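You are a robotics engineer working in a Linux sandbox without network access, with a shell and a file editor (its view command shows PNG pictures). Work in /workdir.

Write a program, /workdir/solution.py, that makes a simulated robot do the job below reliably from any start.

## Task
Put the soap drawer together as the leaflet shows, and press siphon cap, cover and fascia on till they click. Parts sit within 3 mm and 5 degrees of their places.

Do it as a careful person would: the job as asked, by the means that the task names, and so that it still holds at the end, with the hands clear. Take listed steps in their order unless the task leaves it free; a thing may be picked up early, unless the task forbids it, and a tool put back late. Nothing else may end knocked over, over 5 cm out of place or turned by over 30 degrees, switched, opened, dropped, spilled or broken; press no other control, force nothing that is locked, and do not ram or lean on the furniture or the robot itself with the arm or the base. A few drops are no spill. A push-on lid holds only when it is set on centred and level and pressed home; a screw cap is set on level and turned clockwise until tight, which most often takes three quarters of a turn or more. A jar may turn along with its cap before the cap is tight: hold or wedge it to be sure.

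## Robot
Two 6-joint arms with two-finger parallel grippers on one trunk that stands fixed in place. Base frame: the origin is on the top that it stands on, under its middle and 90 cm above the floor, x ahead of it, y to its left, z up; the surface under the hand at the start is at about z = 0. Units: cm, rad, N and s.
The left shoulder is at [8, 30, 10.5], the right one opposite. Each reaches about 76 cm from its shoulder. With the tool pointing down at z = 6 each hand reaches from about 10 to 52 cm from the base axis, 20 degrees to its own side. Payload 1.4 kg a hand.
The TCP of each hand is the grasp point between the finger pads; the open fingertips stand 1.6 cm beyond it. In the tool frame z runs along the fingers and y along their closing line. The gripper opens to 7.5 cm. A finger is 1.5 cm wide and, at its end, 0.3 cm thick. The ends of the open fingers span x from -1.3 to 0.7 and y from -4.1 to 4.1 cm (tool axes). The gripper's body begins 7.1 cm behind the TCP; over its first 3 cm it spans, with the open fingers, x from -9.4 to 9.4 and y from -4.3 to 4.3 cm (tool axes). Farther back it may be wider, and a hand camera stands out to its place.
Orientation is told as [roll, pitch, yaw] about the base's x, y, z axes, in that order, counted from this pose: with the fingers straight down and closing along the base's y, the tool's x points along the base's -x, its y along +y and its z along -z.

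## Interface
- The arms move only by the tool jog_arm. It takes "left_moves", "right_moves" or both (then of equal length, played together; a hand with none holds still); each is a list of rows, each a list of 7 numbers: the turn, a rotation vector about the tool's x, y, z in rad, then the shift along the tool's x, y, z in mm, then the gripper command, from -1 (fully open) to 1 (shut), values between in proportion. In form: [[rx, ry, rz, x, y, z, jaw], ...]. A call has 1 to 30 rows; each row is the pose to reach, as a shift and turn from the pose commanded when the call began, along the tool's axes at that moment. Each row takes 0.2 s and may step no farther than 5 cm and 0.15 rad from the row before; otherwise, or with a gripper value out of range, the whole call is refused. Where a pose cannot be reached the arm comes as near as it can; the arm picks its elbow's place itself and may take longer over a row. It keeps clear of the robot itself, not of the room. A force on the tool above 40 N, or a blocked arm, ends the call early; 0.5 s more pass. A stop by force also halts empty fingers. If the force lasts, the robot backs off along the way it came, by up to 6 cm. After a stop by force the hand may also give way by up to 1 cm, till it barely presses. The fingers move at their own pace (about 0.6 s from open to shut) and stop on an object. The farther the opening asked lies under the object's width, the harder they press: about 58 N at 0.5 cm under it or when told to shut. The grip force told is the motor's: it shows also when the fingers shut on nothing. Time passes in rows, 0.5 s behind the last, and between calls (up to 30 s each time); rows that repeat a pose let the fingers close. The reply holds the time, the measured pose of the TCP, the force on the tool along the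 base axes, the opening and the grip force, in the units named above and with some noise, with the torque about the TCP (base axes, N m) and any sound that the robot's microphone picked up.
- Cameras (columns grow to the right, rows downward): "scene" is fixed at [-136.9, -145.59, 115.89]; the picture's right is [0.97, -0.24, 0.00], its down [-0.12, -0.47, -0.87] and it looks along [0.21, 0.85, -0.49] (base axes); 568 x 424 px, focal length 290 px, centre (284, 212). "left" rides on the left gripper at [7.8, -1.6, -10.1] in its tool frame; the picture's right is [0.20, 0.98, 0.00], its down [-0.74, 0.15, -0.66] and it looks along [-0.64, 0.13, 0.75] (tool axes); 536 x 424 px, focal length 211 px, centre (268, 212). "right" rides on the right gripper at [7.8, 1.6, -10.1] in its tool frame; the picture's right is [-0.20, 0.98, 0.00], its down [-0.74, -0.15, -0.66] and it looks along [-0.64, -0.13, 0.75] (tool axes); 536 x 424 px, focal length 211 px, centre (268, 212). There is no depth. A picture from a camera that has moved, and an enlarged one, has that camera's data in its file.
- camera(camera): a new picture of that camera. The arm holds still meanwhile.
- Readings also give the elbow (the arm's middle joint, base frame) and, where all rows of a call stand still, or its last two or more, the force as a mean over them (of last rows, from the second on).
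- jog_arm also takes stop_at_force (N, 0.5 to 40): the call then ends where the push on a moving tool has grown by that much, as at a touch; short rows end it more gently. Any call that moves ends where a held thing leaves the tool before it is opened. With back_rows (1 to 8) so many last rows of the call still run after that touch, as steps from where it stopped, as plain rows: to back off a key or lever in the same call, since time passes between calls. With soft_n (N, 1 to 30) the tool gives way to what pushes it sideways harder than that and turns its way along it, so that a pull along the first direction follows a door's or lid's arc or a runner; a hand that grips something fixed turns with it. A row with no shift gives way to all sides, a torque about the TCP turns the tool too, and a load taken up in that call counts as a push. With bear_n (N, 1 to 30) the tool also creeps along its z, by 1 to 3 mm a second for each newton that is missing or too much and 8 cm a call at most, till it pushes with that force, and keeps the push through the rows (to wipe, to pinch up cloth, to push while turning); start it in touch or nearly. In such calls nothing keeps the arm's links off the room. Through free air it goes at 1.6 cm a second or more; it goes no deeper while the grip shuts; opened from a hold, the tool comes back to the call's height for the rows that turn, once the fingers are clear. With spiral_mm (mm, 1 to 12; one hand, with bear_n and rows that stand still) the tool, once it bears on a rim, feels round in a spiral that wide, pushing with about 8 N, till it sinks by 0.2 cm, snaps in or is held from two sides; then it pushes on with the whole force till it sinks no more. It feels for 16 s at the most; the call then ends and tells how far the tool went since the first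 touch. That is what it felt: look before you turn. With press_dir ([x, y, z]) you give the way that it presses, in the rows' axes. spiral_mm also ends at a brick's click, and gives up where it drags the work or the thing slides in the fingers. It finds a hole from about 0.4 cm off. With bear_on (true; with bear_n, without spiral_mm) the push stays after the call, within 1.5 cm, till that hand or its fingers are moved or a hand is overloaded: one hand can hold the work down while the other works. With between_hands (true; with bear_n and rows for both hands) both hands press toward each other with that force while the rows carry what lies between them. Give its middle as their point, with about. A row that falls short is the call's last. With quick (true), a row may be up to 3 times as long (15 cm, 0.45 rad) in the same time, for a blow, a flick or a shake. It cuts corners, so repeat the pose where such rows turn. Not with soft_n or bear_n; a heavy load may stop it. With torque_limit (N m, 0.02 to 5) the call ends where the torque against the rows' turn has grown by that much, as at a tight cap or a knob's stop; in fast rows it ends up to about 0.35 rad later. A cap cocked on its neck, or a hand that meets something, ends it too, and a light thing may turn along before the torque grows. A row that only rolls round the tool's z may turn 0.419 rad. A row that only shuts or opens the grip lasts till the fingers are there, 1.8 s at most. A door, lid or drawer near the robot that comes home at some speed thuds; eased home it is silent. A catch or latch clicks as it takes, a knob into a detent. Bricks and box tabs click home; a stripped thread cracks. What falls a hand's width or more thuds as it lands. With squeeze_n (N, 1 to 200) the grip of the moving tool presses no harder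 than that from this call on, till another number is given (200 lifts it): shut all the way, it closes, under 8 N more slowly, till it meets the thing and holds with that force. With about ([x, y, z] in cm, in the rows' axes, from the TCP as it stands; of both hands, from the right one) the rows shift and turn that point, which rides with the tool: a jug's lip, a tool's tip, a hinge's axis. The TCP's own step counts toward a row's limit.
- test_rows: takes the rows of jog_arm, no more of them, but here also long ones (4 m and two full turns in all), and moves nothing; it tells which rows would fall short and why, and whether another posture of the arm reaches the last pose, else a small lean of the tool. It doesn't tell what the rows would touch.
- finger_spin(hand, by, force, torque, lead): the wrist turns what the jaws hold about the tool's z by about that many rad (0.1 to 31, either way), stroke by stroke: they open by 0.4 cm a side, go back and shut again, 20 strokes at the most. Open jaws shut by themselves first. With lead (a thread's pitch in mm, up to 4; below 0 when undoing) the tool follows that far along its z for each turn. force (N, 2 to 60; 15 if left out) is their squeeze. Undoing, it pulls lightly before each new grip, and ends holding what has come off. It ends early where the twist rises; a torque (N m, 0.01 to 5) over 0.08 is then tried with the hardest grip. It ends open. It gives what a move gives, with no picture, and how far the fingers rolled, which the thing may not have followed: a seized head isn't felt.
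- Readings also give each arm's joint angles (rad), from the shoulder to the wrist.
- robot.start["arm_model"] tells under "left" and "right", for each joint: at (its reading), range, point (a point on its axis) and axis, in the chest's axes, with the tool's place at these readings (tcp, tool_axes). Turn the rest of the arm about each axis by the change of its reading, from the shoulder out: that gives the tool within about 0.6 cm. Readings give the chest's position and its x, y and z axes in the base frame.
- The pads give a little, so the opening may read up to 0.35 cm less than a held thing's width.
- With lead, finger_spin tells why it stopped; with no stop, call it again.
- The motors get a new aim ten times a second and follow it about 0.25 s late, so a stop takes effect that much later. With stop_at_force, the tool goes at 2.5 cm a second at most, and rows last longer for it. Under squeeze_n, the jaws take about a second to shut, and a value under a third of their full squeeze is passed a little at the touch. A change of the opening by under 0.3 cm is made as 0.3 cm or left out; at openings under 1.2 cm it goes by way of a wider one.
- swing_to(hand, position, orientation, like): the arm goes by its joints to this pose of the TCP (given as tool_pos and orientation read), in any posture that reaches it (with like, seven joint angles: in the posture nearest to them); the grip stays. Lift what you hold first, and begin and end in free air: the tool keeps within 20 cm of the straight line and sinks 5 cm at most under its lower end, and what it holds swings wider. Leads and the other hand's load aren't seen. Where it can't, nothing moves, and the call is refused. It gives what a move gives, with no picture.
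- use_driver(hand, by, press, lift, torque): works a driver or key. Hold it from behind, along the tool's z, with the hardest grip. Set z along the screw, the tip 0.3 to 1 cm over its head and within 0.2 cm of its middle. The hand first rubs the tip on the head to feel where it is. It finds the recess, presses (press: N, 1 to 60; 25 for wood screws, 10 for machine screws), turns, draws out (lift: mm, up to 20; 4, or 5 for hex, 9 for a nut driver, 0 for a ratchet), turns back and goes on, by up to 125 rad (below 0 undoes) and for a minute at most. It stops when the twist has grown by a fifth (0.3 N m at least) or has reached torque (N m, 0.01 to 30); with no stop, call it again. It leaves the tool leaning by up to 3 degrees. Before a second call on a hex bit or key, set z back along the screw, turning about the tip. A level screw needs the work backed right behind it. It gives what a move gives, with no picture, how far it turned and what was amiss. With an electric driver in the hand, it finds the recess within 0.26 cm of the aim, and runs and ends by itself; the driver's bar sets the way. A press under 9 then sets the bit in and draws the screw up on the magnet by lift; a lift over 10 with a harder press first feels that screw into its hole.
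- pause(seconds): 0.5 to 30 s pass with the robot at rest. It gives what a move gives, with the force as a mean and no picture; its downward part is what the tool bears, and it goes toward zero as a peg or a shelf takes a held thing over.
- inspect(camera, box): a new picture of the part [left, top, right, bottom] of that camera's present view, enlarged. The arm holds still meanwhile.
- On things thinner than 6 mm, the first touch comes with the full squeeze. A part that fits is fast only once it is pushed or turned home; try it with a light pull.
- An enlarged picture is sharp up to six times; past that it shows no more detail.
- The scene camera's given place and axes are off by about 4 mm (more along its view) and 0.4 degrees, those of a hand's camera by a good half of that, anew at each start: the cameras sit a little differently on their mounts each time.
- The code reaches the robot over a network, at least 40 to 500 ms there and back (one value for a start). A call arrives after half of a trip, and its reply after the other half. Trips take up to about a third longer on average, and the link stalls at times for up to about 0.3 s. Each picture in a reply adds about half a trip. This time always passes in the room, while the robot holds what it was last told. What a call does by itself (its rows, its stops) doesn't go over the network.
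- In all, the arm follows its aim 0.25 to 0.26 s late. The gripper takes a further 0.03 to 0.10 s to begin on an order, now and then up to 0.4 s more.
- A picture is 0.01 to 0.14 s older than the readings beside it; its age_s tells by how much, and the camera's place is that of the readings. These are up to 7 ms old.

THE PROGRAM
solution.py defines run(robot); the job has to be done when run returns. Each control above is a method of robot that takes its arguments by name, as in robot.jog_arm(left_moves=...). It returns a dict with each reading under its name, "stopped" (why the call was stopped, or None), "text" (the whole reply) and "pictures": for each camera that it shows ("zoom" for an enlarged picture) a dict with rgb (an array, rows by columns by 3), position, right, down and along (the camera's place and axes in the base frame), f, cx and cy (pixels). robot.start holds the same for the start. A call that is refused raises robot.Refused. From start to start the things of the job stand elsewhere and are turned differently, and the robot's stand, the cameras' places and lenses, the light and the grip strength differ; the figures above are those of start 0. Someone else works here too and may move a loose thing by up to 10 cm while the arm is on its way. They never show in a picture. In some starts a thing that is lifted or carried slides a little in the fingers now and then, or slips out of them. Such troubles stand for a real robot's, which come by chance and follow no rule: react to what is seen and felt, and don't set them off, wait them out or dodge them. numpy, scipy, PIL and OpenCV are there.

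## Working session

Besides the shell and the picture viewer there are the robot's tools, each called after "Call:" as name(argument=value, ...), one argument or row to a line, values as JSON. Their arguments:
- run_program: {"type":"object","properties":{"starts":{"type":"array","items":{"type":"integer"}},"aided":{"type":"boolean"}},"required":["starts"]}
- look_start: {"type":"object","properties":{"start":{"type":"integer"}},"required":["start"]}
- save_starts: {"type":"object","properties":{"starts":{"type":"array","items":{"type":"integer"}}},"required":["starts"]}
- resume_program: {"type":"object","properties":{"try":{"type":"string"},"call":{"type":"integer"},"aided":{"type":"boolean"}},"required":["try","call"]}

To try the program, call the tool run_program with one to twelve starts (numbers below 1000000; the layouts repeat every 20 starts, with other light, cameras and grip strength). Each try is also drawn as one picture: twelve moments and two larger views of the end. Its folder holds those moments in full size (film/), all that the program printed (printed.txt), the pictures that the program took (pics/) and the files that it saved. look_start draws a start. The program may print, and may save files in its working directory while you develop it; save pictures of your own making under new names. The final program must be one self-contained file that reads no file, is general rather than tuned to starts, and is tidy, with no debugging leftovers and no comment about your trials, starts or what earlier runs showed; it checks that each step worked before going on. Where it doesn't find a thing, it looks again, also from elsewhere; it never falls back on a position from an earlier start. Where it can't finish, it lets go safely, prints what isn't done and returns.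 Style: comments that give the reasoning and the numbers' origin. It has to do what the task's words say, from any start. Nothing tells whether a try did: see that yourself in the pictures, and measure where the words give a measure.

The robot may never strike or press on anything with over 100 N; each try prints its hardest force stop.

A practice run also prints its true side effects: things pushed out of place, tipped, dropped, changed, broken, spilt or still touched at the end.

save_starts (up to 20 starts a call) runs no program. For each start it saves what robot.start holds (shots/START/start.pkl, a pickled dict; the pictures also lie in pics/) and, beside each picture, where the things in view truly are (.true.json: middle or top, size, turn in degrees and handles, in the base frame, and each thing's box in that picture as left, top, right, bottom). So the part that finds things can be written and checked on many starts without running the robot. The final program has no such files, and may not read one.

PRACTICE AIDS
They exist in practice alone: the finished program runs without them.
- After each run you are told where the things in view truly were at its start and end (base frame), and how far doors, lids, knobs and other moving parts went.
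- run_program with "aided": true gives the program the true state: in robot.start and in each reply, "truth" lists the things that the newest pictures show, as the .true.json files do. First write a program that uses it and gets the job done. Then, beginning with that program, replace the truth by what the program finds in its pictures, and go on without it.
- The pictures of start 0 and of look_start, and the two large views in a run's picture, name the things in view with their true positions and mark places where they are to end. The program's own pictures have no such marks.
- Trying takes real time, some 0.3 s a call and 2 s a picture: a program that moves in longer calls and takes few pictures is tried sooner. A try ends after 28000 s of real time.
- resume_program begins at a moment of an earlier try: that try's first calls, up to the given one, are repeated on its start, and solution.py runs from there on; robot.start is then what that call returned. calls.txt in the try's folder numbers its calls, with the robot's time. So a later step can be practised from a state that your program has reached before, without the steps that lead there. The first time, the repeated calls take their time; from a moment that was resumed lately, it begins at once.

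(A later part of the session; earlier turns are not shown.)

Call:
run_program(
  starts=[3,5,7,9,11,12,17,18,19,26],
  aided=true,
)

```text
start 3: the program ran to its end; ended at 287 s after 194 calls; force stops 0; side effects: none; picture: runs/017_start3/film.png
truly, at the start (base frame, cm): soap drawer tub middle [28.5, 16.9, 4.1], turned -90.0 degrees; liquid gate middle [24.6, 36.9, 4.3], turned -90.0 degrees; bleach insert middle [30.8, -14.1, 4.2], turned -90.0 degrees; siphon cap middle [34.7, 34.0, 2.9], turned -90.0 degrees; softener cover middle [28.8, -21.6, 2.2], turned -90.0 degrees; drawer fascia middle [30.6, 48.4, 4.6], turned -90.0 degrees; steamer switch middle [50.0, -30.7, 5.6], turned to -0.0 degrees (shut 0.0, open 50.0); steamer lid middle [50.0, -36.7, 15.5], turned to -0.0 degrees (shut 0.0, open 95.0); garment steamer middle [47.2, -40.4, 11.8], turned -90.0 degrees; leaflet middle [54.0, -7.8, 13.7], turned -90.0 degrees; clothes brush middle [26.0, 66.0, 1.8], turned -176.0 degrees; starch trigger middle [40.4, 65.4, 18.1], turned to -0.0 degrees (shut 0.0, open 20.0); starch spray bottle middle [43.9, 66.0, 11.6], turned -170.0 degrees; lint roller middle [22.0, -40.0, 2.6], turned -85.0 degrees; green project board middle [28.7, 16.9, 1.1], turned -90.0 degrees; garment steamer cord middle [63.1, -43.5, 3.8]
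truly, at the end (base frame, cm): soap drawer tub middle [28.5, 16.9, 4.1], turned -90.0 degrees; liquid gate middle [24.6, 36.9, 4.3], turned -90.0 degrees; bleach insert middle [30.8, -14.1, 4.2], turned -90.0 degrees; siphon cap middle [29.0, 16.2, 4.6], turned -89.0 degrees; softener cover middle [27.3, -4.4, 2.2], turned -91.0 degrees; drawer fascia middle [30.6, 48.4, 4.6], turned -90.0 degrees; lint roller middle [22.0, -40.0, 2.6], turned -85.0 degrees; garment steamer middle [47.2, -40.4, 11.8], turned -90.0 degrees; steamer lid middle [50.0, -36.7, 15.5], turned to -0.0 degrees (shut 0.0, open 95.0); clothes brush middle [26.0, 66.0, 1.8], turned -176.0 degrees; starch spray bottle middle [43.9, 66.0, 11.6], turned -170.0 degrees; green project board middle [28.7, 16.9, 1.1], turned -90.0 degrees; iron heat dial middle [57.5, 33.5, 7.9], turned to 0.0 degrees (shut 0.0, open 270.0); iron middle [57.5, 35.0, 7.6], turned -90.0 degrees; leaflet middle [54.0, -7.8, 13.7], turned -90.0 degrees; stain remover trigger middle [56.5, 64.7, 18.1], turned to -0.0 degrees (shut 0.0, open 20.0)
truly, parts that move: steamer switch turns from 0 (shut) to 50 (open) degrees: -0 at the start, -0 to -0 on the way, -0 at the end; steamer lid turns from 0 (shut) to 95 (open) degrees: -0 at the start, -0 to -0 on the way, -0 at the end; starch trigger turns from 0 (shut) to 20 (open) degrees: -0 at the start, -0 to -0 on the way, -0 at the end; iron heat dial turns from 0 (shut) to 270 (open) degrees: 0 at the start, 0 to 0 on the way, 0 at the end; steam button slides from 0 (shut) to 3 (open) mm: -0 at the start, -0 to -0 on the way, -0 at the end; stain remover trigger turns from 0 (shut) to 20 (open) degrees: -0 at the start, -0 to -0 on the way, -0 at the end
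[109] Mishap: the softener cover slipped out of the right hand.
[121] Mishap: the softener cover did not click.
[129] Mishap: the softener cover did not click.
[137] Mishap: the softener cover did not click.
[145] Mishap: the softener cover did not click.
[153] Mishap: the softener cover did not click.
[161] Mishap: the softener cover did not click.
[169] Mishap: the softener cover did not click.
[177] Mishap: the softener cover did not click.
[185] Mishap: the softener cover did not click.
[193] Mishap: the softener cover did not click.
[193] Stopped: the softener cover can't be fitted.
[194] Not done: softener cover, liquid gate, bleach insert, drawer fascia.
{'slid': 0, 'lower': 1, 'stage': 0}

start 5: the program ran to its end; ended at 729 s after 486 calls; force stops 0; side effects: none; picture: runs/017_start5/film.png
truly, at the start (base frame, cm): soap drawer tub middle [33.4, 17.1, 4.1], turned -90.0 degrees; liquid gate middle [29.7, 37.1, 4.3], turned -90.0 degrees; bleach insert middle [35.4, -14.0, 4.2], turned -90.0 degrees; siphon cap middle [39.7, 34.0, 2.9], turned -90.0 degrees; softener cover middle [33.4, -21.4, 2.2], turned -90.0 degrees; drawer fascia middle [35.7, 48.5, 4.6], turned -90.0 degrees; green project board middle [33.6, 17.1, 1.1], turned -90.0 degrees; steamer switch middle [55.0, -30.7, 5.6], turned to -0.0 degrees (shut 0.0, open 50.0); garment steamer middle [52.2, -40.4, 11.8], turned -90.0 degrees; steamer lid middle [55.0, -36.7, 15.5], turned to -0.0 degrees (shut 0.0, open 95.0); iron heat dial middle [62.5, 33.5, 7.9], turned to 0.0 degrees (shut 0.0, open 270.0); leaflet middle [59.0, -7.8, 13.7], turned -90.0 degrees; iron middle [62.5, 35.0, 7.6], turned -90.0 degrees; lint roller middle [27.0, -40.0, 2.6], turned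 -85.0 degrees; garment steamer cord middle [68.1, -43.5, 3.8]; starch spray bottle middle [48.9, 66.0, 11.6], turned -170.0 degrees
truly, at the end (base frame, cm): soap drawer tub middle [33.4, 17.1, 4.1], turned -90.0 degrees; liquid gate middle [38.6, 21.4, 5.6], turned -90.0 degrees; bleach insert middle [28.6, 12.0, 5.5], turned -90.0 degrees; softener cover middle [30.6, 16.4, 8.0], turned -90.0 degrees; drawer fascia middle [23.4, 17.1, 5.9], turned -90.0 degrees; lint roller middle [27.0, -40.0, 2.6], turned -85.0 degrees; clothes brush middle [31.0, 66.0, 1.8], turned -176.0 degrees; garment steamer middle [52.2, -40.4, 11.8], turned -90.0 degrees; steamer lid middle [55.0, -36.7, 15.5], turned to -0.0 degrees (shut 0.0, open 95.0); steamer switch middle [55.0, -30.7, 5.6], turned to -0.0 degrees (shut 0.0, open 50.0); green project board middle [33.6, 17.1, 1.1], turned -90.0 degrees; starch spray bottle middle [48.9, 66.0, 11.6], turned -170.0 degrees; leaflet middle [59.0, -7.8, 13.7], turned -90.0 degrees; kitchen scale middle [33.0, -66.0, 0.9], turned -90.0 degrees; iron middle [62.5, 35.0, 7.6], turned -90.0 degrees
truly, parts that move: steamer switch turns from 0 (shut) to 50 (open) degrees: -0 at the start, -0 to -0 on the way, -0 at the end; steamer lid turns from 0 (shut) to 95 (open) degrees: -0 at the start, -0 to -0 on the way, -0 at the end; iron heat dial turns from 0 (shut) to 270 (open) degrees: 0 at the start, 0 to 0 on the way, 0 at the end; stain remover trigger turns from 0 (shut) to 20 (open) degrees: -0 at the start, -0 to -0 on the way, -0 at the end; steam button slides from 0 (shut) to 3 (open) mm: -0 at the start, -0 to -0 on the way, -0 at the end; starch trigger turns from 0 (shut) to 20 (open) degrees: -0 at the start, -0 to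 -0 on the way, -0 at the end; kitchen scale tare button slides from 0 (shut) to 2 (open) mm: -0 at the start, -0 to -0 on the way, -0 at the end
[213] Mishap: the liquid gate is not seen in its place.
[256] Mishap: the liquid gate is nowhere to be seen.
[300] Mishap: the liquid gate is nowhere to be seen.
[486] The drawer is together; cap, cover and fascia have clicked.
{'slid': 0, 'lower': 6, 'stage': 2}

start 7: the program ran to its end; ended at 465 s after 363 calls; force stops 0; side effects: none; picture: runs/017_start7/film.png
truly, at the start (base frame, cm): soap drawer tub middle [34.3, 16.0, 4.1], turned -90.0 degrees; liquid gate middle [30.5, 36.0, 4.3], turned -90.0 degrees; bleach insert middle [36.5, -15.0, 4.2], turned -90.0 degrees; siphon cap middle [40.5, 33.0, 2.9], turned -90.0 degrees; softener cover middle [34.5, -22.5, 2.2], turned -90.0 degrees; drawer fascia middle [36.5, 47.5, 4.6], turned -90.0 degrees; green project board middle [34.5, 16.0, 1.1], turned -90.0 degrees; steamer switch middle [55.0, -30.7, 5.6], turned to -0.0 degrees (shut 0.0, open 50.0); garment steamer middle [52.2, -40.4, 11.8], turned -90.0 degrees; steamer lid middle [55.0, -36.7, 15.5], turned to -0.0 degrees (shut 0.0, open 95.0); iron heat dial middle [62.5, 33.5, 7.9], turned to 0.0 degrees (shut 0.0, open 270.0); leaflet middle [59.0, -7.8, 13.7], turned -90.0 degrees; iron middle [62.5, 35.0, 7.6], turned -90.0 degrees; lint roller middle [27.0, -40.0, 2.6], turned -85.0 degrees; steam button middle [55.0, -45.2, 15.2], slid to -0.0 (shut 0.0, open 0.3); garment steamer cord middle [68.1, -43.5, 3.8]
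truly, at the end (base frame, cm): soap drawer tub middle [34.4, 16.0, 4.1], turned -90.0 degrees; liquid gate middle [39.5, 20.4, 5.6], turned -90.0 degrees; bleach insert middle [29.4, 10.9, 5.5], turned -90.0 degrees; softener cover middle [31.6, 15.3, 8.0], turned -90.0 degrees; drawer fascia middle [24.3, 16.0, 5.9], turned -90.0 degrees; lint roller middle [27.0, -40.0, 2.6], turned -85.0 degrees; clothes brush middle [31.0, 66.0, 1.8], turned -176.0 degrees; garment steamer middle [52.2, -40.4, 11.8], turned -90.0 degrees; steamer lid middle [55.0, -36.7, 15.5], turned to -0.0 degrees (shut 0.0, open 95.0); steamer switch middle [55.0, -30.7, 5.6], turned to -0.0 degrees (shut 0.0, open 50.0); green project board middle [34.5, 16.0, 1.1], turned -90.0 degrees; starch spray bottle middle [48.9, 66.0, 11.6], turned -170.0 degrees; kitchen scale middle [33.0, -66.0, 0.9], turned -90.0 degrees; leaflet middle [59.0, -7.8, 13.7], turned -90.0 degrees; iron middle [62.5, 35.0, 7.6], turned -90.0 degrees
truly, parts that move: steamer switch turns from 0 (shut) to 50 (open) degrees: -0 at the start, -0 to -0 on the way, -0 at the end; steamer lid turns from 0 (shut) to 95 (open) degrees: -0 at the start, -0 to -0 on the way, -0 at the end; iron heat dial turns from 0 (shut) to 270 (open) degrees: 0 at the start, 0 to 0 on the way, 0 at the end; steam button slides from 0 (shut) to 3 (open) mm: -0 at the start, -0 to -0 on the way, -0 at the end; stain remover trigger turns from 0 (shut) to 20 (open) degrees: -0 at the start, -0 to -0 on the way, -0 at the end; starch trigger turns from 0 (shut) to 20 (open) degrees: -0 at the start, -0 to -0 on the way, -0 at the end
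[289] Mishap: the drawer fascia slipped out of the left hand.
[363] The drawer is together; cap, cover and fascia have clicked.
{'slid': 2, 'lower': 5, 'stage': 2}

start 9: the program ran to its end; ended at 272 s after 197 calls; force stops 0; side effects: none; picture: runs/017_start9/film.png
truly, at the start (base frame, cm): soap drawer tub middle [32.5, 17.0, 4.1], turned -89.0 degrees; liquid gate middle [28.4, 36.9, 4.3], turned -89.0 degrees; bleach insert middle [35.3, -13.9, 4.2], turned -89.0 degrees; siphon cap middle [38.4, 34.1, 2.9], turned -89.0 degrees; softener cover middle [33.4, -21.5, 2.2], turned -89.0 degrees; drawer fascia middle [34.2, 48.5, 4.6], turned -89.0 degrees; green project board middle [32.7, 17.0, 1.1], turned -89.0 degrees; steamer switch middle [55.0, -30.7, 5.6], turned to -0.0 degrees (shut 0.0, open 50.0); garment steamer middle [52.2, -40.4, 11.8], turned -90.0 degrees; steamer lid middle [55.0, -36.7, 15.5], turned to -0.0 degrees (shut 0.0, open 95.0); iron heat dial middle [62.5, 33.5, 7.9], turned to 0.0 degrees (shut 0.0, open 270.0); leaflet middle [59.0, -7.8, 13.7], turned -90.0 degrees; iron middle [62.5, 35.0, 7.6], turned -90.0 degrees; lint roller middle [27.0, -40.0, 2.6], turned -85.0 degrees; steam button middle [55.0, -45.2, 15.2], slid to -0.0 (shut 0.0, open 0.3); starch spray bottle middle [48.9, 66.0, 11.6], turned -170.0 degrees
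truly, at the end (base frame, cm): soap drawer tub middle [32.5, 17.0, 4.1], turned -89.0 degrees; liquid gate middle [28.4, 36.9, 4.3], turned -89.0 degrees; bleach insert middle [35.3, -13.9, 4.2], turned -89.0 degrees; siphon cap middle [33.0, 16.3, 4.7], turned -87.0 degrees; softener cover middle [27.7, -4.7, 2.2], turned -90.0 degrees; drawer fascia middle [34.2, 48.5, 4.6], turned -89.0 degrees; lint roller middle [27.0, -40.0, 2.6], turned -85.0 degrees; clothes brush middle [31.0, 66.0, 1.8], turned -176.0 degrees; garment steamer middle [52.2, -40.4, 11.8], turned -90.0 degrees; green project board middle [32.7, 17.0, 1.1], turned -89.0 degrees; starch spray bottle middle [48.9, 66.0, 11.6], turned -170.0 degrees; kitchen scale middle [33.0, -66.0, 0.9], turned -90.0 degrees; iron middle [62.5, 35.0, 7.6], turned -90.0 degrees; leaflet middle [59.0, -7.8, 13.7], turned -90.0 degrees; stain remover trigger middle [61.5, 64.7, 18.1], turned to -0.0 degrees (shut 0.0, open 20.0)
truly, parts that move: steamer switch turns from 0 (shut) to 50 (open) degrees: -0 at the start, -0 to -0 on the way, -0 at the end; steamer lid turns from 0 (shut) to 95 (open) degrees: -0 at the start, -0 to -0 on the way, -0 at the end; iron heat dial turns from 0 (shut) to 270 (open) degrees: 0 at the start, 0 to 0 on the way, 0 at the end; steam button slides from 0 (shut) to 3 (open) mm: -0 at the start, -0 to -0 on the way, -0 at the end; stain remover trigger turns from 0 (shut) to 20 (open) degrees: -0 at the start, -0 to -0 on the way, -0 at the end; starch trigger turns from 0 (shut) to 20 (open) degrees: -0 at the start, -0 to -0 on the way, -0 at the end
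[98] Mishap: the softener cover is not where it was.
[111] Mishap: the softener cover slipped out of the right hand.
[126] Mishap: the softener cover did not click.
[134] Mishap: the softener cover did not click.
[142] Mishap: the softener cover did not click.
[153] Mishap: the softener cover did not click.
[161] Mishap: the softener cover did not click.
[169] Mishap: the softener cover did not click.
[180] Mishap: the softener cover did not click.
[188] Mishap: the softener cover did not click.
[196] Mishap: the softener cover did not click.
[196] Stopped: the softener cover can't be fitted.
[197] Not done: softener cover, liquid gate, bleach insert, drawer fascia.
{'slid': 0, 'lower': 1, 'stage': 0}

start 11: the program ran to its end; ended at 387 s after 357 calls; force stops 0; side effects: none; picture: runs/017_start11/film.png
truly, at the start (base frame, cm): soap drawer tub middle [34.3, 16.0, 4.1], turned -90.0 degrees; liquid gate middle [30.5, 36.0, 4.3], turned -90.0 degrees; bleach insert middle [36.5, -15.0, 4.2], turned -90.0 degrees; siphon cap middle [40.5, 33.0, 2.9], turned -90.0 degrees; softener cover middle [34.5, -22.5, 2.2], turned -90.0 degrees; drawer fascia middle [36.5, 47.5, 4.6], turned -90.0 degrees; green project board middle [34.5, 16.0, 1.1], turned -90.0 degrees; steamer switch middle [55.0, -30.7, 5.6], turned to -0.0 degrees (shut 0.0, open 50.0); garment steamer middle [52.2, -40.4, 11.8], turned -90.0 degrees; steamer lid middle [55.0, -36.7, 15.5], turned to -0.0 degrees (shut 0.0, open 95.0); iron heat dial middle [62.5, 33.5, 7.9], turned to 0.0 degrees (shut 0.0, open 270.0); leaflet middle [59.0, -7.8, 13.7], turned -90.0 degrees; iron middle [62.5, 35.0, 7.6], turned -90.0 degrees; lint roller middle [27.0, -40.0, 2.6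], turned -85.0 degrees; steam button middle [55.0, -45.2, 15.2], slid to -0.0 (shut 0.0, open 0.3); garment steamer cord middle [68.1, -43.5, 3.8]
truly, at the end (base frame, cm): soap drawer tub middle [34.4, 16.0, 4.1], turned -90.0 degrees; liquid gate middle [39.5, 20.4, 5.6], turned -90.0 degrees; bleach insert middle [29.4, 11.0, 5.5], turned -90.0 degrees; softener cover middle [31.6, 15.3, 8.0], turned -90.0 degrees; drawer fascia middle [24.3, 16.0, 5.9], turned -90.0 degrees; lint roller middle [27.0, -40.0, 2.6], turned -85.0 degrees; clothes brush middle [31.0, 66.0, 1.8], turned -176.0 degrees; garment steamer middle [52.2, -40.4, 11.8], turned -90.0 degrees; steamer lid middle [55.0, -36.7, 15.5], turned to -0.0 degrees (shut 0.0, open 95.0); steamer switch middle [55.0, -30.7, 5.6], turned to -0.0 degrees (shut 0.0, open 50.0); green project board middle [34.5, 16.0, 1.1], turned -90.0 degrees; starch spray bottle middle [48.9, 66.0, 11.6], turned -170.0 degrees; iron middle [62.5, 35.0, 7.6], turned -90.0 degrees; kitchen scale middle [33.0, -66.0, 0.9], turned -90.0 degrees; leaflet middle [59.0, -7.8, 13.7], turned -90.0 degrees
truly, parts that move: steamer switch turns from 0 (shut) to 50 (open) degrees: -0 at the start, -0 to -0 on the way, -0 at the end; steamer lid turns from 0 (shut) to 95 (open) degrees: -0 at the start, -0 to -0 on the way, -0 at the end; iron heat dial turns from 0 (shut) to 270 (open) degrees: 0 at the start, 0 to 0 on the way, 0 at the end; steam button slides from 0 (shut) to 3 (open) mm: -0 at the start, -0 to -0 on the way, -0 at the end; stain remover trigger turns from 0 (shut) to 20 (open) degrees: -0 at the start, -0 to -0 on the way, -0 at the end; starch trigger turns from 0 (shut) to 20 (open) degrees: -0 at the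 start, -0 to -0 on the way, -0 at the end
[113] Mishap: the softener cover is not where it was.
[292] Mishap: the bleach insert is not seen in its place.
[357] The drawer is together; cap, cover and fascia have clicked.
{'slid': 0, 'lower': 5, 'stage': 2}

start 12: the program ran to its end; ended at 385 s after 350 calls; force stops 0; side effects: none; picture: runs/017_start12/film.png
truly, at the start (base frame, cm): soap drawer tub middle [34.3, 16.0, 4.1], turned -90.0 degrees; liquid gate middle [30.5, 36.0, 4.3], turned -90.0 degrees; bleach insert middle [36.5, -15.0, 4.2], turned -90.0 degrees; siphon cap middle [40.5, 33.0, 2.9], turned -90.0 degrees; softener cover middle [34.5, -22.5, 2.2], turned -90.0 degrees; drawer fascia middle [36.5, 47.5, 4.6], turned -90.0 degrees; green project board middle [34.5, 16.0, 1.1], turned -90.0 degrees; steamer switch middle [55.0, -30.7, 5.6], turned to -0.0 degrees (shut 0.0, open 50.0); garment steamer middle [52.2, -40.4, 11.8], turned -90.0 degrees; steamer lid middle [55.0, -36.7, 15.5], turned to -0.0 degrees (shut 0.0, open 95.0); iron heat dial middle [62.5, 33.5, 7.9], turned to 0.0 degrees (shut 0.0, open 270.0); leaflet middle [59.0, -7.8, 13.7], turned -90.0 degrees; iron middle [62.5, 35.0, 7.6], turned -90.0 degrees; lint roller middle [27.0, -40.0, 2.6], turned -85.0 degrees; steam button middle [55.0, -45.2, 15.2], slid to -0.0 (shut 0.0, open 0.3); starch spray bottle middle [48.9, 66.0, 11.6], turned -170.0 degrees
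truly, at the end (base frame, cm): soap drawer tub middle [34.3, 16.0, 4.1], turned -90.0 degrees; liquid gate middle [39.5, 20.4, 5.6], turned -90.0 degrees; bleach insert middle [29.4, 11.0, 5.5], turned -90.0 degrees; softener cover middle [31.5, 15.3, 8.0], turned -90.0 degrees; drawer fascia middle [24.3, 16.1, 5.9], turned -90.0 degrees; lint roller middle [27.0, -40.0, 2.6], turned -85.0 degrees; clothes brush middle [31.0, 66.0, 1.8], turned -176.0 degrees; garment steamer middle [52.2, -40.4, 11.8], turned -90.0 degrees; steamer lid middle [55.0, -36.7, 15.5], turned to -0.0 degrees (shut 0.0, open 95.0); steamer switch middle [55.0, -30.7, 5.6], turned to -0.0 degrees (shut 0.0, open 50.0); green project board middle [34.5, 16.0, 1.1], turned -90.0 degrees; starch spray bottle middle [48.9, 66.0, 11.6], turned -170.0 degrees; iron middle [62.5, 35.0, 7.6], turned -90.0 degrees; leaflet middle [59.0, -7.8, 13.7], turned -90.0 degrees; kitchen scale middle [33.0, -66.0, 0.9], turned -90.0 degrees
truly, parts that move: steamer switch turns from 0 (shut) to 50 (open) degrees: -0 at the start, -0 to -0 on the way, -0 at the end; steamer lid turns from 0 (shut) to 95 (open) degrees: -0 at the start, -0 to -0 on the way, -0 at the end; iron heat dial turns from 0 (shut) to 270 (open) degrees: 0 at the start, 0 to 0 on the way, 0 at the end; steam button slides from 0 (shut) to 3 (open) mm: -0 at the start, -0 to -0 on the way, -0 at the end; stain remover trigger turns from 0 (shut) to 20 (open) degrees: -0 at the start, -0 to -0 on the way, -0 at the end; starch trigger turns from 0 (shut) to 20 (open) degrees: -0 at the start, -0 to -0 on the way, -0 at the end
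[350] The drawer is together; cap, cover and fascia have clicked.
{'slid': 3, 'lower': 5, 'stage': 2}

start 17: the program ran to its end; ended at 443 s after 331 calls; force stops 0; side effects: none; picture: runs/017_start17/film.png
truly, at the start (base frame, cm): soap drawer tub middle [32.0, 16.2, 4.1], turned -90.0 degrees; liquid gate middle [28.3, 36.2, 4.3], turned -90.0 degrees; bleach insert middle [34.1, -14.8, 4.2], turned -90.0 degrees; siphon cap middle [38.3, 33.2, 2.9], turned -90.0 degrees; softener cover middle [32.0, -22.3, 2.2], turned -90.0 degrees; drawer fascia middle [34.4, 47.7, 4.6], turned -90.0 degrees; green project board middle [32.2, 16.2, 1.1], turned -90.0 degrees; steamer switch middle [55.0, -30.7, 5.6], turned to -0.0 degrees (shut 0.0, open 50.0); garment steamer middle [52.2, -40.4, 11.8], turned -90.0 degrees; steamer lid middle [55.0, -36.7, 15.5], turned to -0.0 degrees (shut 0.0, open 95.0); iron heat dial middle [62.5, 33.5, 7.9], turned to 0.0 degrees (shut 0.0, open 270.0); leaflet middle [59.0, -7.8, 13.7], turned -90.0 degrees; iron middle [62.5, 35.0, 7.6], turned -90.0 degrees; lint roller middle [27.0, -40.0, 2.6], turned -85.0 degrees; steam button middle [55.0, -45.2, 15.2], slid to -0.0 (shut 0.0, open 0.3); iron cord middle [67.2, 6.9, 3.4]
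truly, at the end (base frame, cm): soap drawer tub middle [32.1, 16.2, 4.1], turned -90.0 degrees; liquid gate middle [37.2, 20.6, 5.6], turned -90.0 degrees; bleach insert middle [27.1, 11.1, 5.5], turned -90.0 degrees; softener cover middle [29.3, 15.5, 8.0], turned -90.0 degrees; drawer fascia middle [22.0, 16.3, 5.9], turned -90.0 degrees; lint roller middle [27.0, -40.0, 2.6], turned -85.0 degrees; garment steamer middle [52.2, -40.4, 11.8], turned -90.0 degrees; steamer lid middle [55.0, -36.7, 15.5], turned to -0.0 degrees (shut 0.0, open 95.0); steamer switch middle [55.0, -30.7, 5.6], turned to -0.0 degrees (shut 0.0, open 50.0); green project board middle [32.2, 16.2, 1.1], turned -90.0 degrees; starch spray bottle middle [48.9, 66.0, 11.6], turned -170.0 degrees; iron heat dial middle [62.5, 33.5, 7.9], turned to 0.0 degrees (shut 0.0, open 270.0); leaflet middle [59.0, -7.8, 13.7], turned -90.0 degrees; kitchen scale middle [33.0, -66.0, 0.9], turned -90.0 degrees; iron middle [62.5, 35.0, 7.6], turned -90.0 degrees; garment steamer cord middle [68.1, -43.5, 3.8]
truly, parts that move: steamer switch turns from 0 (shut) to 50 (open) degrees: -0 at the start, -0 to -0 on the way, -0 at the end; steamer lid turns from 0 (shut) to 95 (open) degrees: -0 at the start, -0 to -0 on the way, -0 at the end; iron heat dial turns from 0 (shut) to 270 (open) degrees: 0 at the start, 0 to 0 on the way, 0 at the end; steam button slides from 0 (shut) to 3 (open) mm: -0 at the start, -0 to -0 on the way, -0 at the end; starch trigger turns from 0 (shut) to 20 (open) degrees: -0 at the start, -0 to -0 on the way, -0 at the end; stain remover trigger turns from 0 (shut) to 20 (open) degrees: -0 at the start, -0 to -0 on the way, -0 at the end
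[90] Mishap: the softener cover is not where it was.
[202] Mishap: the liquid gate is not seen in its place.
[331] The drawer is together; cap, cover and fascia have clicked.
{'slid': 1, 'lower': 5, 'stage': 2}

start 18: the program ran to its end; ended at 472 s after 391 calls; force stops 0; side effects: none; picture: runs/017_start18/film.png
truly, at the start (base frame, cm): soap drawer tub middle [34.3, 16.0, 4.1], turned -90.0 degrees; liquid gate middle [30.5, 36.0, 4.3], turned -90.0 degrees; bleach insert middle [36.5, -15.0, 4.2], turned -90.0 degrees; siphon cap middle [40.5, 33.0, 2.9], turned -90.0 degrees; softener cover middle [34.5, -22.5, 2.2], turned -90.0 degrees; drawer fascia middle [36.5, 47.5, 4.6], turned -90.0 degrees; green project board middle [34.5, 16.0, 1.1], turned -90.0 degrees; steamer switch middle [55.0, -30.7, 5.6], turned to -0.0 degrees (shut 0.0, open 50.0); garment steamer middle [52.2, -40.4, 11.8], turned -90.0 degrees; steamer lid middle [55.0, -36.7, 15.5], turned to -0.0 degrees (shut 0.0, open 95.0); iron heat dial middle [62.5, 33.5, 7.9], turned to 0.0 degrees (shut 0.0, open 270.0); leaflet middle [59.0, -7.8, 13.7], turned -90.0 degrees; iron middle [62.5, 35.0, 7.6], turned -90.0 degrees; lint roller middle [27.0, -40.0, 2.6], turned -85.0 degrees; steam button middle [55.0, -45.2, 15.2], slid to -0.0 (shut 0.0, open 0.3); garment steamer cord middle [68.1, -43.5, 3.8]
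truly, at the end (base frame, cm): soap drawer tub middle [34.3, 16.0, 4.1], turned -90.0 degrees; liquid gate middle [39.5, 20.5, 5.6], turned -90.0 degrees; bleach insert middle [29.5, 10.9, 5.5], turned -90.0 degrees; softener cover middle [31.5, 15.3, 8.0], turned -90.0 degrees; drawer fascia middle [24.3, 16.0, 5.9], turned -90.0 degrees; lint roller middle [27.0, -40.0, 2.6], turned -85.0 degrees; clothes brush middle [31.0, 66.0, 1.8], turned -176.0 degrees; garment steamer middle [52.2, -40.4, 11.8], turned -90.0 degrees; steamer lid middle [55.0, -36.7, 15.5], turned to -0.0 degrees (shut 0.0, open 95.0); steamer switch middle [55.0, -30.7, 5.6], turned to -0.0 degrees (shut 0.0, open 50.0); green project board middle [34.5, 16.0, 1.1], turned -90.0 degrees; leaflet middle [59.0, -7.8, 13.7], turned -90.0 degrees; iron middle [62.5, 35.0, 7.6], turned -90.0 degrees; kitchen scale middle [33.0, -66.0, 0.9], turned -90.0 degrees
truly, parts that move: steamer switch turns from 0 (shut) to 50 (open) degrees: -0 at the start, -0 to -0 on the way, -0 at the end; steamer lid turns from 0 (shut) to 95 (open) degrees: -0 at the start, -0 to -0 on the way, -0 at the end; iron heat dial turns from 0 (shut) to 270 (open) degrees: 0 at the start, 0 to 0 on the way, 0 at the end; steam button slides from 0 (shut) to 3 (open) mm: -0 at the start, -0 to -0 on the way, -0 at the end; stain remover trigger turns from 0 (shut) to 20 (open) degrees: -0 at the start, -0 to -0 on the way, -0 at the end; starch trigger turns from 0 (shut) to 20 (open) degrees: -0 at the start, -0 to -0 on the way, -0 at the end
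[99] Mishap: the softener cover is not where it was.
[256] Mishap: the liquid gate is not seen in its place.
[391] The drawer is together; cap, cover and fascia have clicked.
{'slid': 1, 'lower': 6, 'stage': 2}

start 19: the program ran to its end; ended at 862 s after 571 calls; force stops 0; side effects: none; picture: runs/017_start19/film.png
truly, at the start (base frame, cm): soap drawer tub middle [33.1, 16.8, 4.1], turned -90.0 degrees; liquid gate middle [29.5, 36.9, 4.3], turned -90.0 degrees; bleach insert middle [35.1, -14.2, 4.2], turned -90.0 degrees; siphon cap middle [39.4, 33.8, 2.9], turned -90.0 degrees; softener cover middle [33.0, -21.7, 2.2], turned -90.0 degrees; drawer fascia middle [35.5, 48.3, 4.6], turned -90.0 degrees; green project board middle [33.3, 16.8, 1.1], turned -90.0 degrees; steamer switch middle [55.0, -30.7, 5.6], turned to -0.0 degrees (shut 0.0, open 50.0); garment steamer middle [52.2, -40.4, 11.8], turned -90.0 degrees; steamer lid middle [55.0, -36.7, 15.5], turned to -0.0 degrees (shut 0.0, open 95.0); iron heat dial middle [62.5, 33.5, 7.9], turned to 0.0 degrees (shut 0.0, open 270.0); leaflet middle [59.0, -7.8, 13.7], turned -90.0 degrees; iron middle [62.5, 35.0, 7.6], turned -90.0 degrees; lint roller middle [27.0, -40.0, 2.6], turned -85.0 degrees; steam button middle [55.0, -45.2, 15.2], slid to -0.0 (shut 0.0, open 0.3); starch spray bottle middle [48.9, 66.0, 11.6], turned -170.0 degrees
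truly, at the end (base frame, cm): soap drawer tub middle [33.2, 16.9, 4.1], turned -90.0 degrees; liquid gate middle [38.4, 21.3, 5.6], turned -90.0 degrees; bleach insert middle [28.2, 11.8, 5.5], turned -91.0 degrees; softener cover middle [30.4, 16.2, 8.0], turned -91.0 degrees; drawer fascia middle [23.1, 16.9, 5.9], turned -91.0 degrees; lint roller middle [27.0, -40.0, 2.6], turned -85.0 degrees; clothes brush middle [31.0, 66.0, 1.8], turned -176.0 degrees; garment steamer middle [52.2, -40.4, 11.8], turned -90.0 degrees; steamer lid middle [55.0, -36.7, 15.5], turned to -0.0 degrees (shut 0.0, open 95.0); green project board middle [33.3, 16.8, 1.1], turned -90.0 degrees; steamer switch middle [55.0, -30.7, 5.6], turned to -0.0 degrees (shut 0.0, open 50.0); starch spray bottle middle [48.9, 66.0, 11.6], turned -170.0 degrees; iron middle [62.5, 35.0, 7.6], turned -90.0 degrees; kitchen scale middle [33.0, -66.0, 0.9], turned -90.0 degrees; leaflet middle [59.0, -7.8, 13.7], turned -90.0 degrees
truly, parts that move: steamer switch turns from 0 (shut) to 50 (open) degrees: -0 at the start, -0 to -0 on the way, -0 at the end; steamer lid turns from 0 (shut) to 95 (open) degrees: -0 at the start, -0 to -0 on the way, -0 at the end; iron heat dial turns from 0 (shut) to 270 (open) degrees: 0 at the start, 0 to 0 on the way, 0 at the end; steam button slides from 0 (shut) to 3 (open) mm: -0 at the start, -0 to -0 on the way, -0 at the end; stain remover trigger turns from 0 (shut) to 20 (open) degrees: -0 at the start, -0 to -0 on the way, -0 at the end; starch trigger turns from 0 (shut) to 20 (open) degrees: -0 at the start, -0 to -0 on the way, -0 at the end; kitchen scale tare button slides from 0 (shut) to 2 (open) mm: -0 at the start, -0 to -0 on the way, -0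 at the end
[102] Mishap: the softener cover is not where it was.
[226] Mishap: the liquid gate is not seen in its place.
[269] Mishap: the liquid gate is nowhere to be seen.
[312] Mishap: the liquid gate is nowhere to be seen.
[355] Mishap: the liquid gate is nowhere to be seen.
[398] Mishap: the liquid gate is nowhere to be seen.
[441] Mishap: the liquid gate is nowhere to be seen.
[571] The drawer is together; cap, cover and fascia have clicked.
{'slid': 0, 'lower': 5, 'stage': 2}

start 26: the program ran to its end; ended at 391 s after 358 calls; force stops 0; side effects: none; picture: runs/017_start26/film.png
truly, at the start (base frame, cm): soap drawer tub middle [33.1, 16.5, 4.1], turned -91.0 degrees; liquid gate middle [29.8, 36.6, 4.3], turned -91.0 degrees; bleach insert middle [34.5, -14.5, 4.2], turned -91.0 degrees; siphon cap middle [39.7, 33.4, 2.9], turned -91.0 degrees; softener cover middle [32.3, -22.0, 2.2], turned -91.0 degrees; drawer fascia middle [36.0, 48.0, 4.6], turned -91.0 degrees; green project board middle [33.3, 16.5, 1.1], turned -91.0 degrees; steamer switch middle [55.0, -30.7, 5.6], turned to -0.0 degrees (shut 0.0, open 50.0); garment steamer middle [52.2, -40.4, 11.8], turned -90.0 degrees; steamer lid middle [55.0, -36.7, 15.5], turned to -0.0 degrees (shut 0.0, open 95.0); iron heat dial middle [62.5, 33.5, 7.9], turned to 0.0 degrees (shut 0.0, open 270.0); leaflet middle [59.0, -7.8, 13.7], turned -90.0 degrees; iron middle [62.5, 35.0, 7.6], turned -90.0 degrees; lint roller middle [27.0, -40.0, 2.6], turned -85.0 degrees; steam button middle [55.0, -45.2, 15.2], slid to -0.0 (shut 0.0, open 0.3); garment steamer cord middle [68.1, -43.5, 3.8]
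truly, at the end (base frame, cm): soap drawer tub middle [33.1, 16.6, 4.1], turned -91.0 degrees; liquid gate middle [38.4, 20.9, 5.6], turned -91.0 degrees; bleach insert middle [28.1, 11.5, 5.5], turned -92.0 degrees; softener cover middle [30.3, 15.9, 8.0], turned -91.0 degrees; drawer fascia middle [23.1, 16.8, 5.9], turned -92.0 degrees; lint roller middle [27.0, -40.0, 2.6], turned -85.0 degrees; clothes brush middle [31.0, 66.0, 1.8], turned -176.0 degrees; garment steamer middle [52.2, -40.4, 11.8], turned -90.0 degrees; steamer lid middle [55.0, -36.7, 15.5], turned to -0.0 degrees (shut 0.0, open 95.0); steamer switch middle [55.0, -30.7, 5.6], turned to -0.0 degrees (shut 0.0, open 50.0); green project board middle [33.3, 16.5, 1.1], turned -91.0 degrees; starch spray bottle middle [48.9, 66.0, 11.6], turned -170.0 degrees; leaflet middle [59.0, -7.8, 13.7], turned -90.0 degrees; iron middle [62.5, 35.0, 7.6], turned -90.0 degrees; kitchen scale middle [33.0, -66.0, 0.9], turned -90.0 degrees
truly, parts that move: steamer switch turns from 0 (shut) to 50 (open) degrees: -0 at the start, -0 to -0 on the way, -0 at the end; steamer lid turns from 0 (shut) to 95 (open) degrees: -0 at the start, -0 to -0 on the way, -0 at the end; iron heat dial turns from 0 (shut) to 270 (open) degrees: 0 at the start, 0 to 0 on the way, 0 at the end; steam button slides from 0 (shut) to 3 (open) mm: -0 at the start, -0 to -0 on the way, -0 at the end; stain remover trigger turns from 0 (shut) to 20 (open) degrees: -0 at the start, -0 to -0 on the way, -0 at the end; starch trigger turns from 0 (shut) to 20 (open) degrees: -0 at the start, -0 to -0 on the way, -0 at the end
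[108] Mishap: the softener cover is not where it was.
[121] Mishap: the softener cover slipped out of the right hand.
[358] The drawer is together; cap, cover and fascia have clicked.
{'slid': 3, 'lower': 5, 'stage': 1}
```

```bash
cd /workdir && for r in 3 9 26; do echo == $r; grep -vE "fit tub" runs/017_start$r/dbg.txt | awk -F'[][]' '$2>=88 && $2<=125' | sed -E 's/ +/ /g' | cut -c1-190 | grep -v "slack 1.0" | head -34; done
```

```text
== 3
[93] ! jog_arm {'stop_at_force': 4} stopped in row 5 (left hand): the force on the tool changed by as much as was asked; the commanded pose now lies on the row's line, as far along as the to
[94] ! jog_arm {'stop_at_force': 18} heard: snap | stopped in row 8 (left hand): the force on the tool changed by as much as was asked; the commanded pose now lies on the row's line, as far 
[95] PLAN softener cover right [ 3.4 -0.05 2.8 2.22 -2.22 -0. ] [26. 0. 0.9 0. 0. 0. ] from [ 28.29 -21.47 0.9 0. 0. 0.03]
[99] fit softener cover [99] f=621 slack 0.7 share 0.90 n 416 moved mm [-1.35 -0.29 -1.72] deg [-0.56 0.79 -0.17]
[101] fit softener cover [101] f=476 slack 0.7 share 0.90 n 349 moved mm [-0.09 0.94 -1.7 ] deg [-0.59 0.76 -0.06]
[103] fit softener cover [103] f=417 slack 0.7 share 0.90 n 321 moved mm [-0.16 1.24 -1.76] deg [-0.6 0.75 0.13]
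[105] fit softener cover [105] f=401 slack 0.7 share 0.89 n 311 moved mm [ 0.13 0.01 -2.01] deg [-0.51 0.78 -0.16]
[108] fit softener cover [108] f=420 slack 0.3 share 0.89 n 332 moved mm [ 1.34 -0.2 0.16] deg [-0.35 0.2 0.09]
[108] GRIP softener cover 0.42 held vs plan [ 0.13 0.07 0.14 -0. 0. 0. ] [29.0, -21.5, 4.2] y0 t0
[109] ! jog_arm {} stopped in row 21 (right hand): the held thing left the tool; the commanded pose is now the measured one
[109] PRINT Mishap: the softener cover slipped out of the right hand.
[113] fit softener cover [113] f=539 slack 0.6 share 0.02 n 139 moved mm [ 0.09 0.22 -0.16] deg [-0.29 0.05 -0.26]
[113] fit softener cover [113] f=539 slack 0.6 share 0.29 n 149 moved mm [-1.1 1.82 -7.78] deg [ 0.82 -0.4 0.16]
[113] fit softener cover [113] f=539 slack 0.6 share 0.41 n 185 moved mm [-3.01 0.6 -6.21] deg [-0.24 0.48 -0.23]
[113] SEAT softener cover True [-0.31 0.05 0. 0. 0. -0. ] [27.3, -4.4, 2.2] y-1 t0 [28.5, 16.9, 4.1] y0 t0
[121] PRINT Mishap: the softener cover did not click.
== 9
[89] ! jog_arm {'stop_at_force': 4} heard: snap | stopped in row 5 (left hand): the force on the tool changed by as much as was asked; the commanded pose now lies on the row's line, as far a
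[90] PLAN softener cover right [ 3.4 -0.05 2.8 2.22 -2.22 -0. ] [28. 0. 0.9 0. 0. 0. ] from [ 34.11 -21.18 0.9 0. 0. 0.02]
[94] fit softener cover [94] f=617 slack 0.7 share 0.91 n 446 moved mm [ 1.55 -0.52 -0.69] deg [0.14 0.13 0.12]
[96] fit softener cover [96] f=468 slack 0.7 share 0.29 n 133 moved mm [ 3.54 8.51 -0.42] deg [-0.22 -0.15 -1.28]
[96] fit softener cover [96] f=468 slack 2.0 share 0.31 n 134 moved mm [ 3.52 8.51 -0.42] deg [-0.19 -0.17 -1.29]
[98] fit softener cover [98] f=473 slack 0.5 share 0.89 n 321 moved mm [ 0.1 -1.06 0.51] deg [ 0.95 -0.38 -0.2 ]
[98] PRINT Mishap: the softener cover is not where it was.
[98] PLAN softener cover right [ 3.4 -0.05 2.8 2.22 -2.22 -0. ] [28. -2. 0.9 0. 0. 0. ] from [ 29.15 -20.32 0.9 0. 0. -0. ]
[101] fit softener cover [101] f=605 slack 0.7 share 0.91 n 440 moved mm [ 0.05 0.27 -0.32] deg [0.16 0.18 0.15]
[103] fit softener cover [103] f=478 slack 0.7 share 0.89 n 350 moved mm [ 0.14 -0.72 -0.31] deg [ 0.07 0.13 -0.23]
[105] fit softener cover [105] f=416 slack 0.7 share 0.90 n 322 moved mm [ 0.02 0.17 -0.38] deg [0.12 0.07 0. ]
[107] fit softener cover [107] f=403 slack 0.7 share 0.90 n 317 moved mm [-0.17 0.49 -0.43] deg [-0.02 -0.01 0.11]
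[110] fit softener cover [110] f=416 slack 0.3 share 0.90 n 337 moved mm [ 1.36 -0.75 -0.37] deg [ 0.13 -0.11 0.06]
[110] GRIP softener cover 0.38 held vs plan [ 0.14 0.03 -0.12 0. -0. 0. ] [28.5, -20.5, 3.9] y0 t0
[111] ! jog_arm {} stopped in row 20 (right hand): the held thing left the tool; the commanded pose is now the measured one
[111] PRINT Mishap: the softener cover slipped out of the right hand.
[115] fit softener cover [115] f=523 slack 0.6 share 0.05 n 144 moved mm [ 0.28 0.43 -0.45] deg [ 0.13 -0.05 -0.03]
[115] fit softener cover [115] f=523 slack 0.6 share 0.31 n 173 moved mm [-2.14 1.67 -4.09] deg [-0.57 0.38 -0.19]
[115] fit softener cover [115] f=523 slack 0.6 share 0.44 n 217 moved mm [-4.65 2.95 -0.71] deg [ 0.58 1.47 -0.65]
[115] SEAT softener cover True [-0.5 0.31 0. 0. 0. -0.01] [27.7, -4.7, 2.2] y0 t0 [32.5, 17.0, 4.1] y1 t0
[122] ! jog_arm {'stop_at_force': 4} stopped in row 5 (left hand): the force on the tool changed by as much as was asked; the commanded pose now lies on the row's line, as far along as the t
[123] ! jog_arm {'stop_at_force': 18} stopped in row 13 (left hand): the force on the tool changed by as much as was asked; the commanded pose now lies on the row's line, as far along as the
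[124] ! jog_arm {'stop_at_force': 26} stopped in row 12 (left hand): the force on the tool changed by as much as was asked; the commanded pose now lies on the row's line, as far along as the
[125] ! jog_arm {'stop_at_force': 33} stopped in row 17 (left hand): the force on the tool changed by as much as was asked; the commanded pose now lies on the row's line, as far along as the
== 26
[91] fit siphon cap [91] f=1162 slack 0.6 share 0.92 n 143 moved mm [0.78 0.52 1.18] deg [ 0.06 0.27 -0.1 ]
[91] fit siphon cap [91] f=1162 slack 0.6 share 0.95 n 149 moved mm [-0.76 0.17 -3.68] deg [ 0.23 -1.02 -0.09]
[91] fit siphon cap [91] f=1162 slack 0.6 share 0.02 n 74 moved mm [ 0.61 0.23 -3.01] deg [-0.03 0.18 -0.23]
[91] SEAT siphon cap True [-0.04 0.02 0. 0. 0. -0. ] [33.5, 15.8, 4.7] y-2 t0 [33.1, 16.5, 4.1] y-1 t0
[98] ! jog_arm {'stop_at_force': 4} stopped in row 6 (left hand): the force on the tool changed by as much as was asked; the commanded pose now lies on the row's line, as far along as the to
[99] ! jog_arm {'stop_at_force': 18} heard: snap | stopped in row 9 (left hand): the force on the tool changed by as much as was asked; the commanded pose now lies on the row's line, as far 
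[100] PLAN softener cover right [ 3.4 -0.05 2.8 2.22 -2.22 -0. ] [28. 0. 0.9 0. 0. 0. ] from [ 31.36 -22.34 0.9 0. 0. -0.03]
[104] fit softener cover [104] f=621 slack 0.7 share 0.92 n 454 moved mm [ 0.02 -1.82 0.8 ] deg [-0.51 0.56 0.04]
[106] fit softener cover [106] f=471 slack 0.7 share 0.15 n 95 moved mm [-4.07 3.59 0.06] deg [-0.08 0.04 -0.16]
[106] fit softener cover [106] f=471 slack 2.0 share 0.15 n 96 moved mm [-4.08 3.58 0.05] deg [-0.1 0.04 -0.17]
[108] fit softener cover [108] f=526 slack 0.5 share 0.89 n 345 moved mm [ 1.34 -0.72 1.27] deg [-0.63 0.12 0.06]
[108] PRINT Mishap: the softener cover is not where it was.
[108] PLAN softener cover right [ 3.4 -0.05 2.8 2.22 -2.22 -0. ] [28. 0. 0.9 0. 0. 0. ] from [ 23.85 -22. 0.9 0. 0. -0.03]
[111] fit softener cover [111] f=612 slack 0.7 share 0.91 n 427 moved mm [ 0.38 -0.04 2.02] deg [-0.61 0.45 -0.04]
[113] fit softener cover [113] f=481 slack 0.7 share 0.90 n 363 moved mm [-0.43 0.84 2.59] deg [-0.63 0.47 -0.13]
[115] fit softener cover [115] f=425 slack 0.7 share 0.90 n 329 moved mm [0.33 0.35 2.25] deg [-0.41 0.43 0.04]
[117] fit softener cover [117] f=410 slack 0.7 share 0.90 n 325 moved mm [ 0.22 -0.28 2.24] deg [-0.53 0.34 -0.15]
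[120] fit softener cover [120] f=414 slack 0.3 share 0.90 n 336 moved mm [1.18 0.1 0.29] deg [-0.38 0.39 -0.02]
[120] GRIP softener cover 0.4 held vs plan [ 0.11 -0.07 -0.03 -0.01 0.01 -0. ] [24.8, -21.6, 4.2] y-2 t0
[121] ! jog_arm {} stopped in row 30 (right hand): the held thing left the tool; the commanded pose is now the measured one
[121] PRINT Mishap: the softener cover slipped out of the right hand.
[125] fit softener cover [125] f=526 slack 0.6 share 0.01 n 35 moved mm [-1.08 0.3 -4.31] deg [-0.35 -0.03 0.02]
[125] fit softener cover [125] f=526 slack 0.6 share 0.07 n 43 moved mm [0. 0.17 0.2 ] deg [-0.63 -0.41 -0.06]
[125] fit softener cover [125] f=526 slack 0.6 share 0.15 n 224 moved mm [-0.44 5.43 5.23] deg [-3.27 -0.42 -0.03]
[125] SEAT softener cover False [28.5, -3.3, 2.2] y-1 t0 [33.1, 16.5, 4.1] y-1 t0
```

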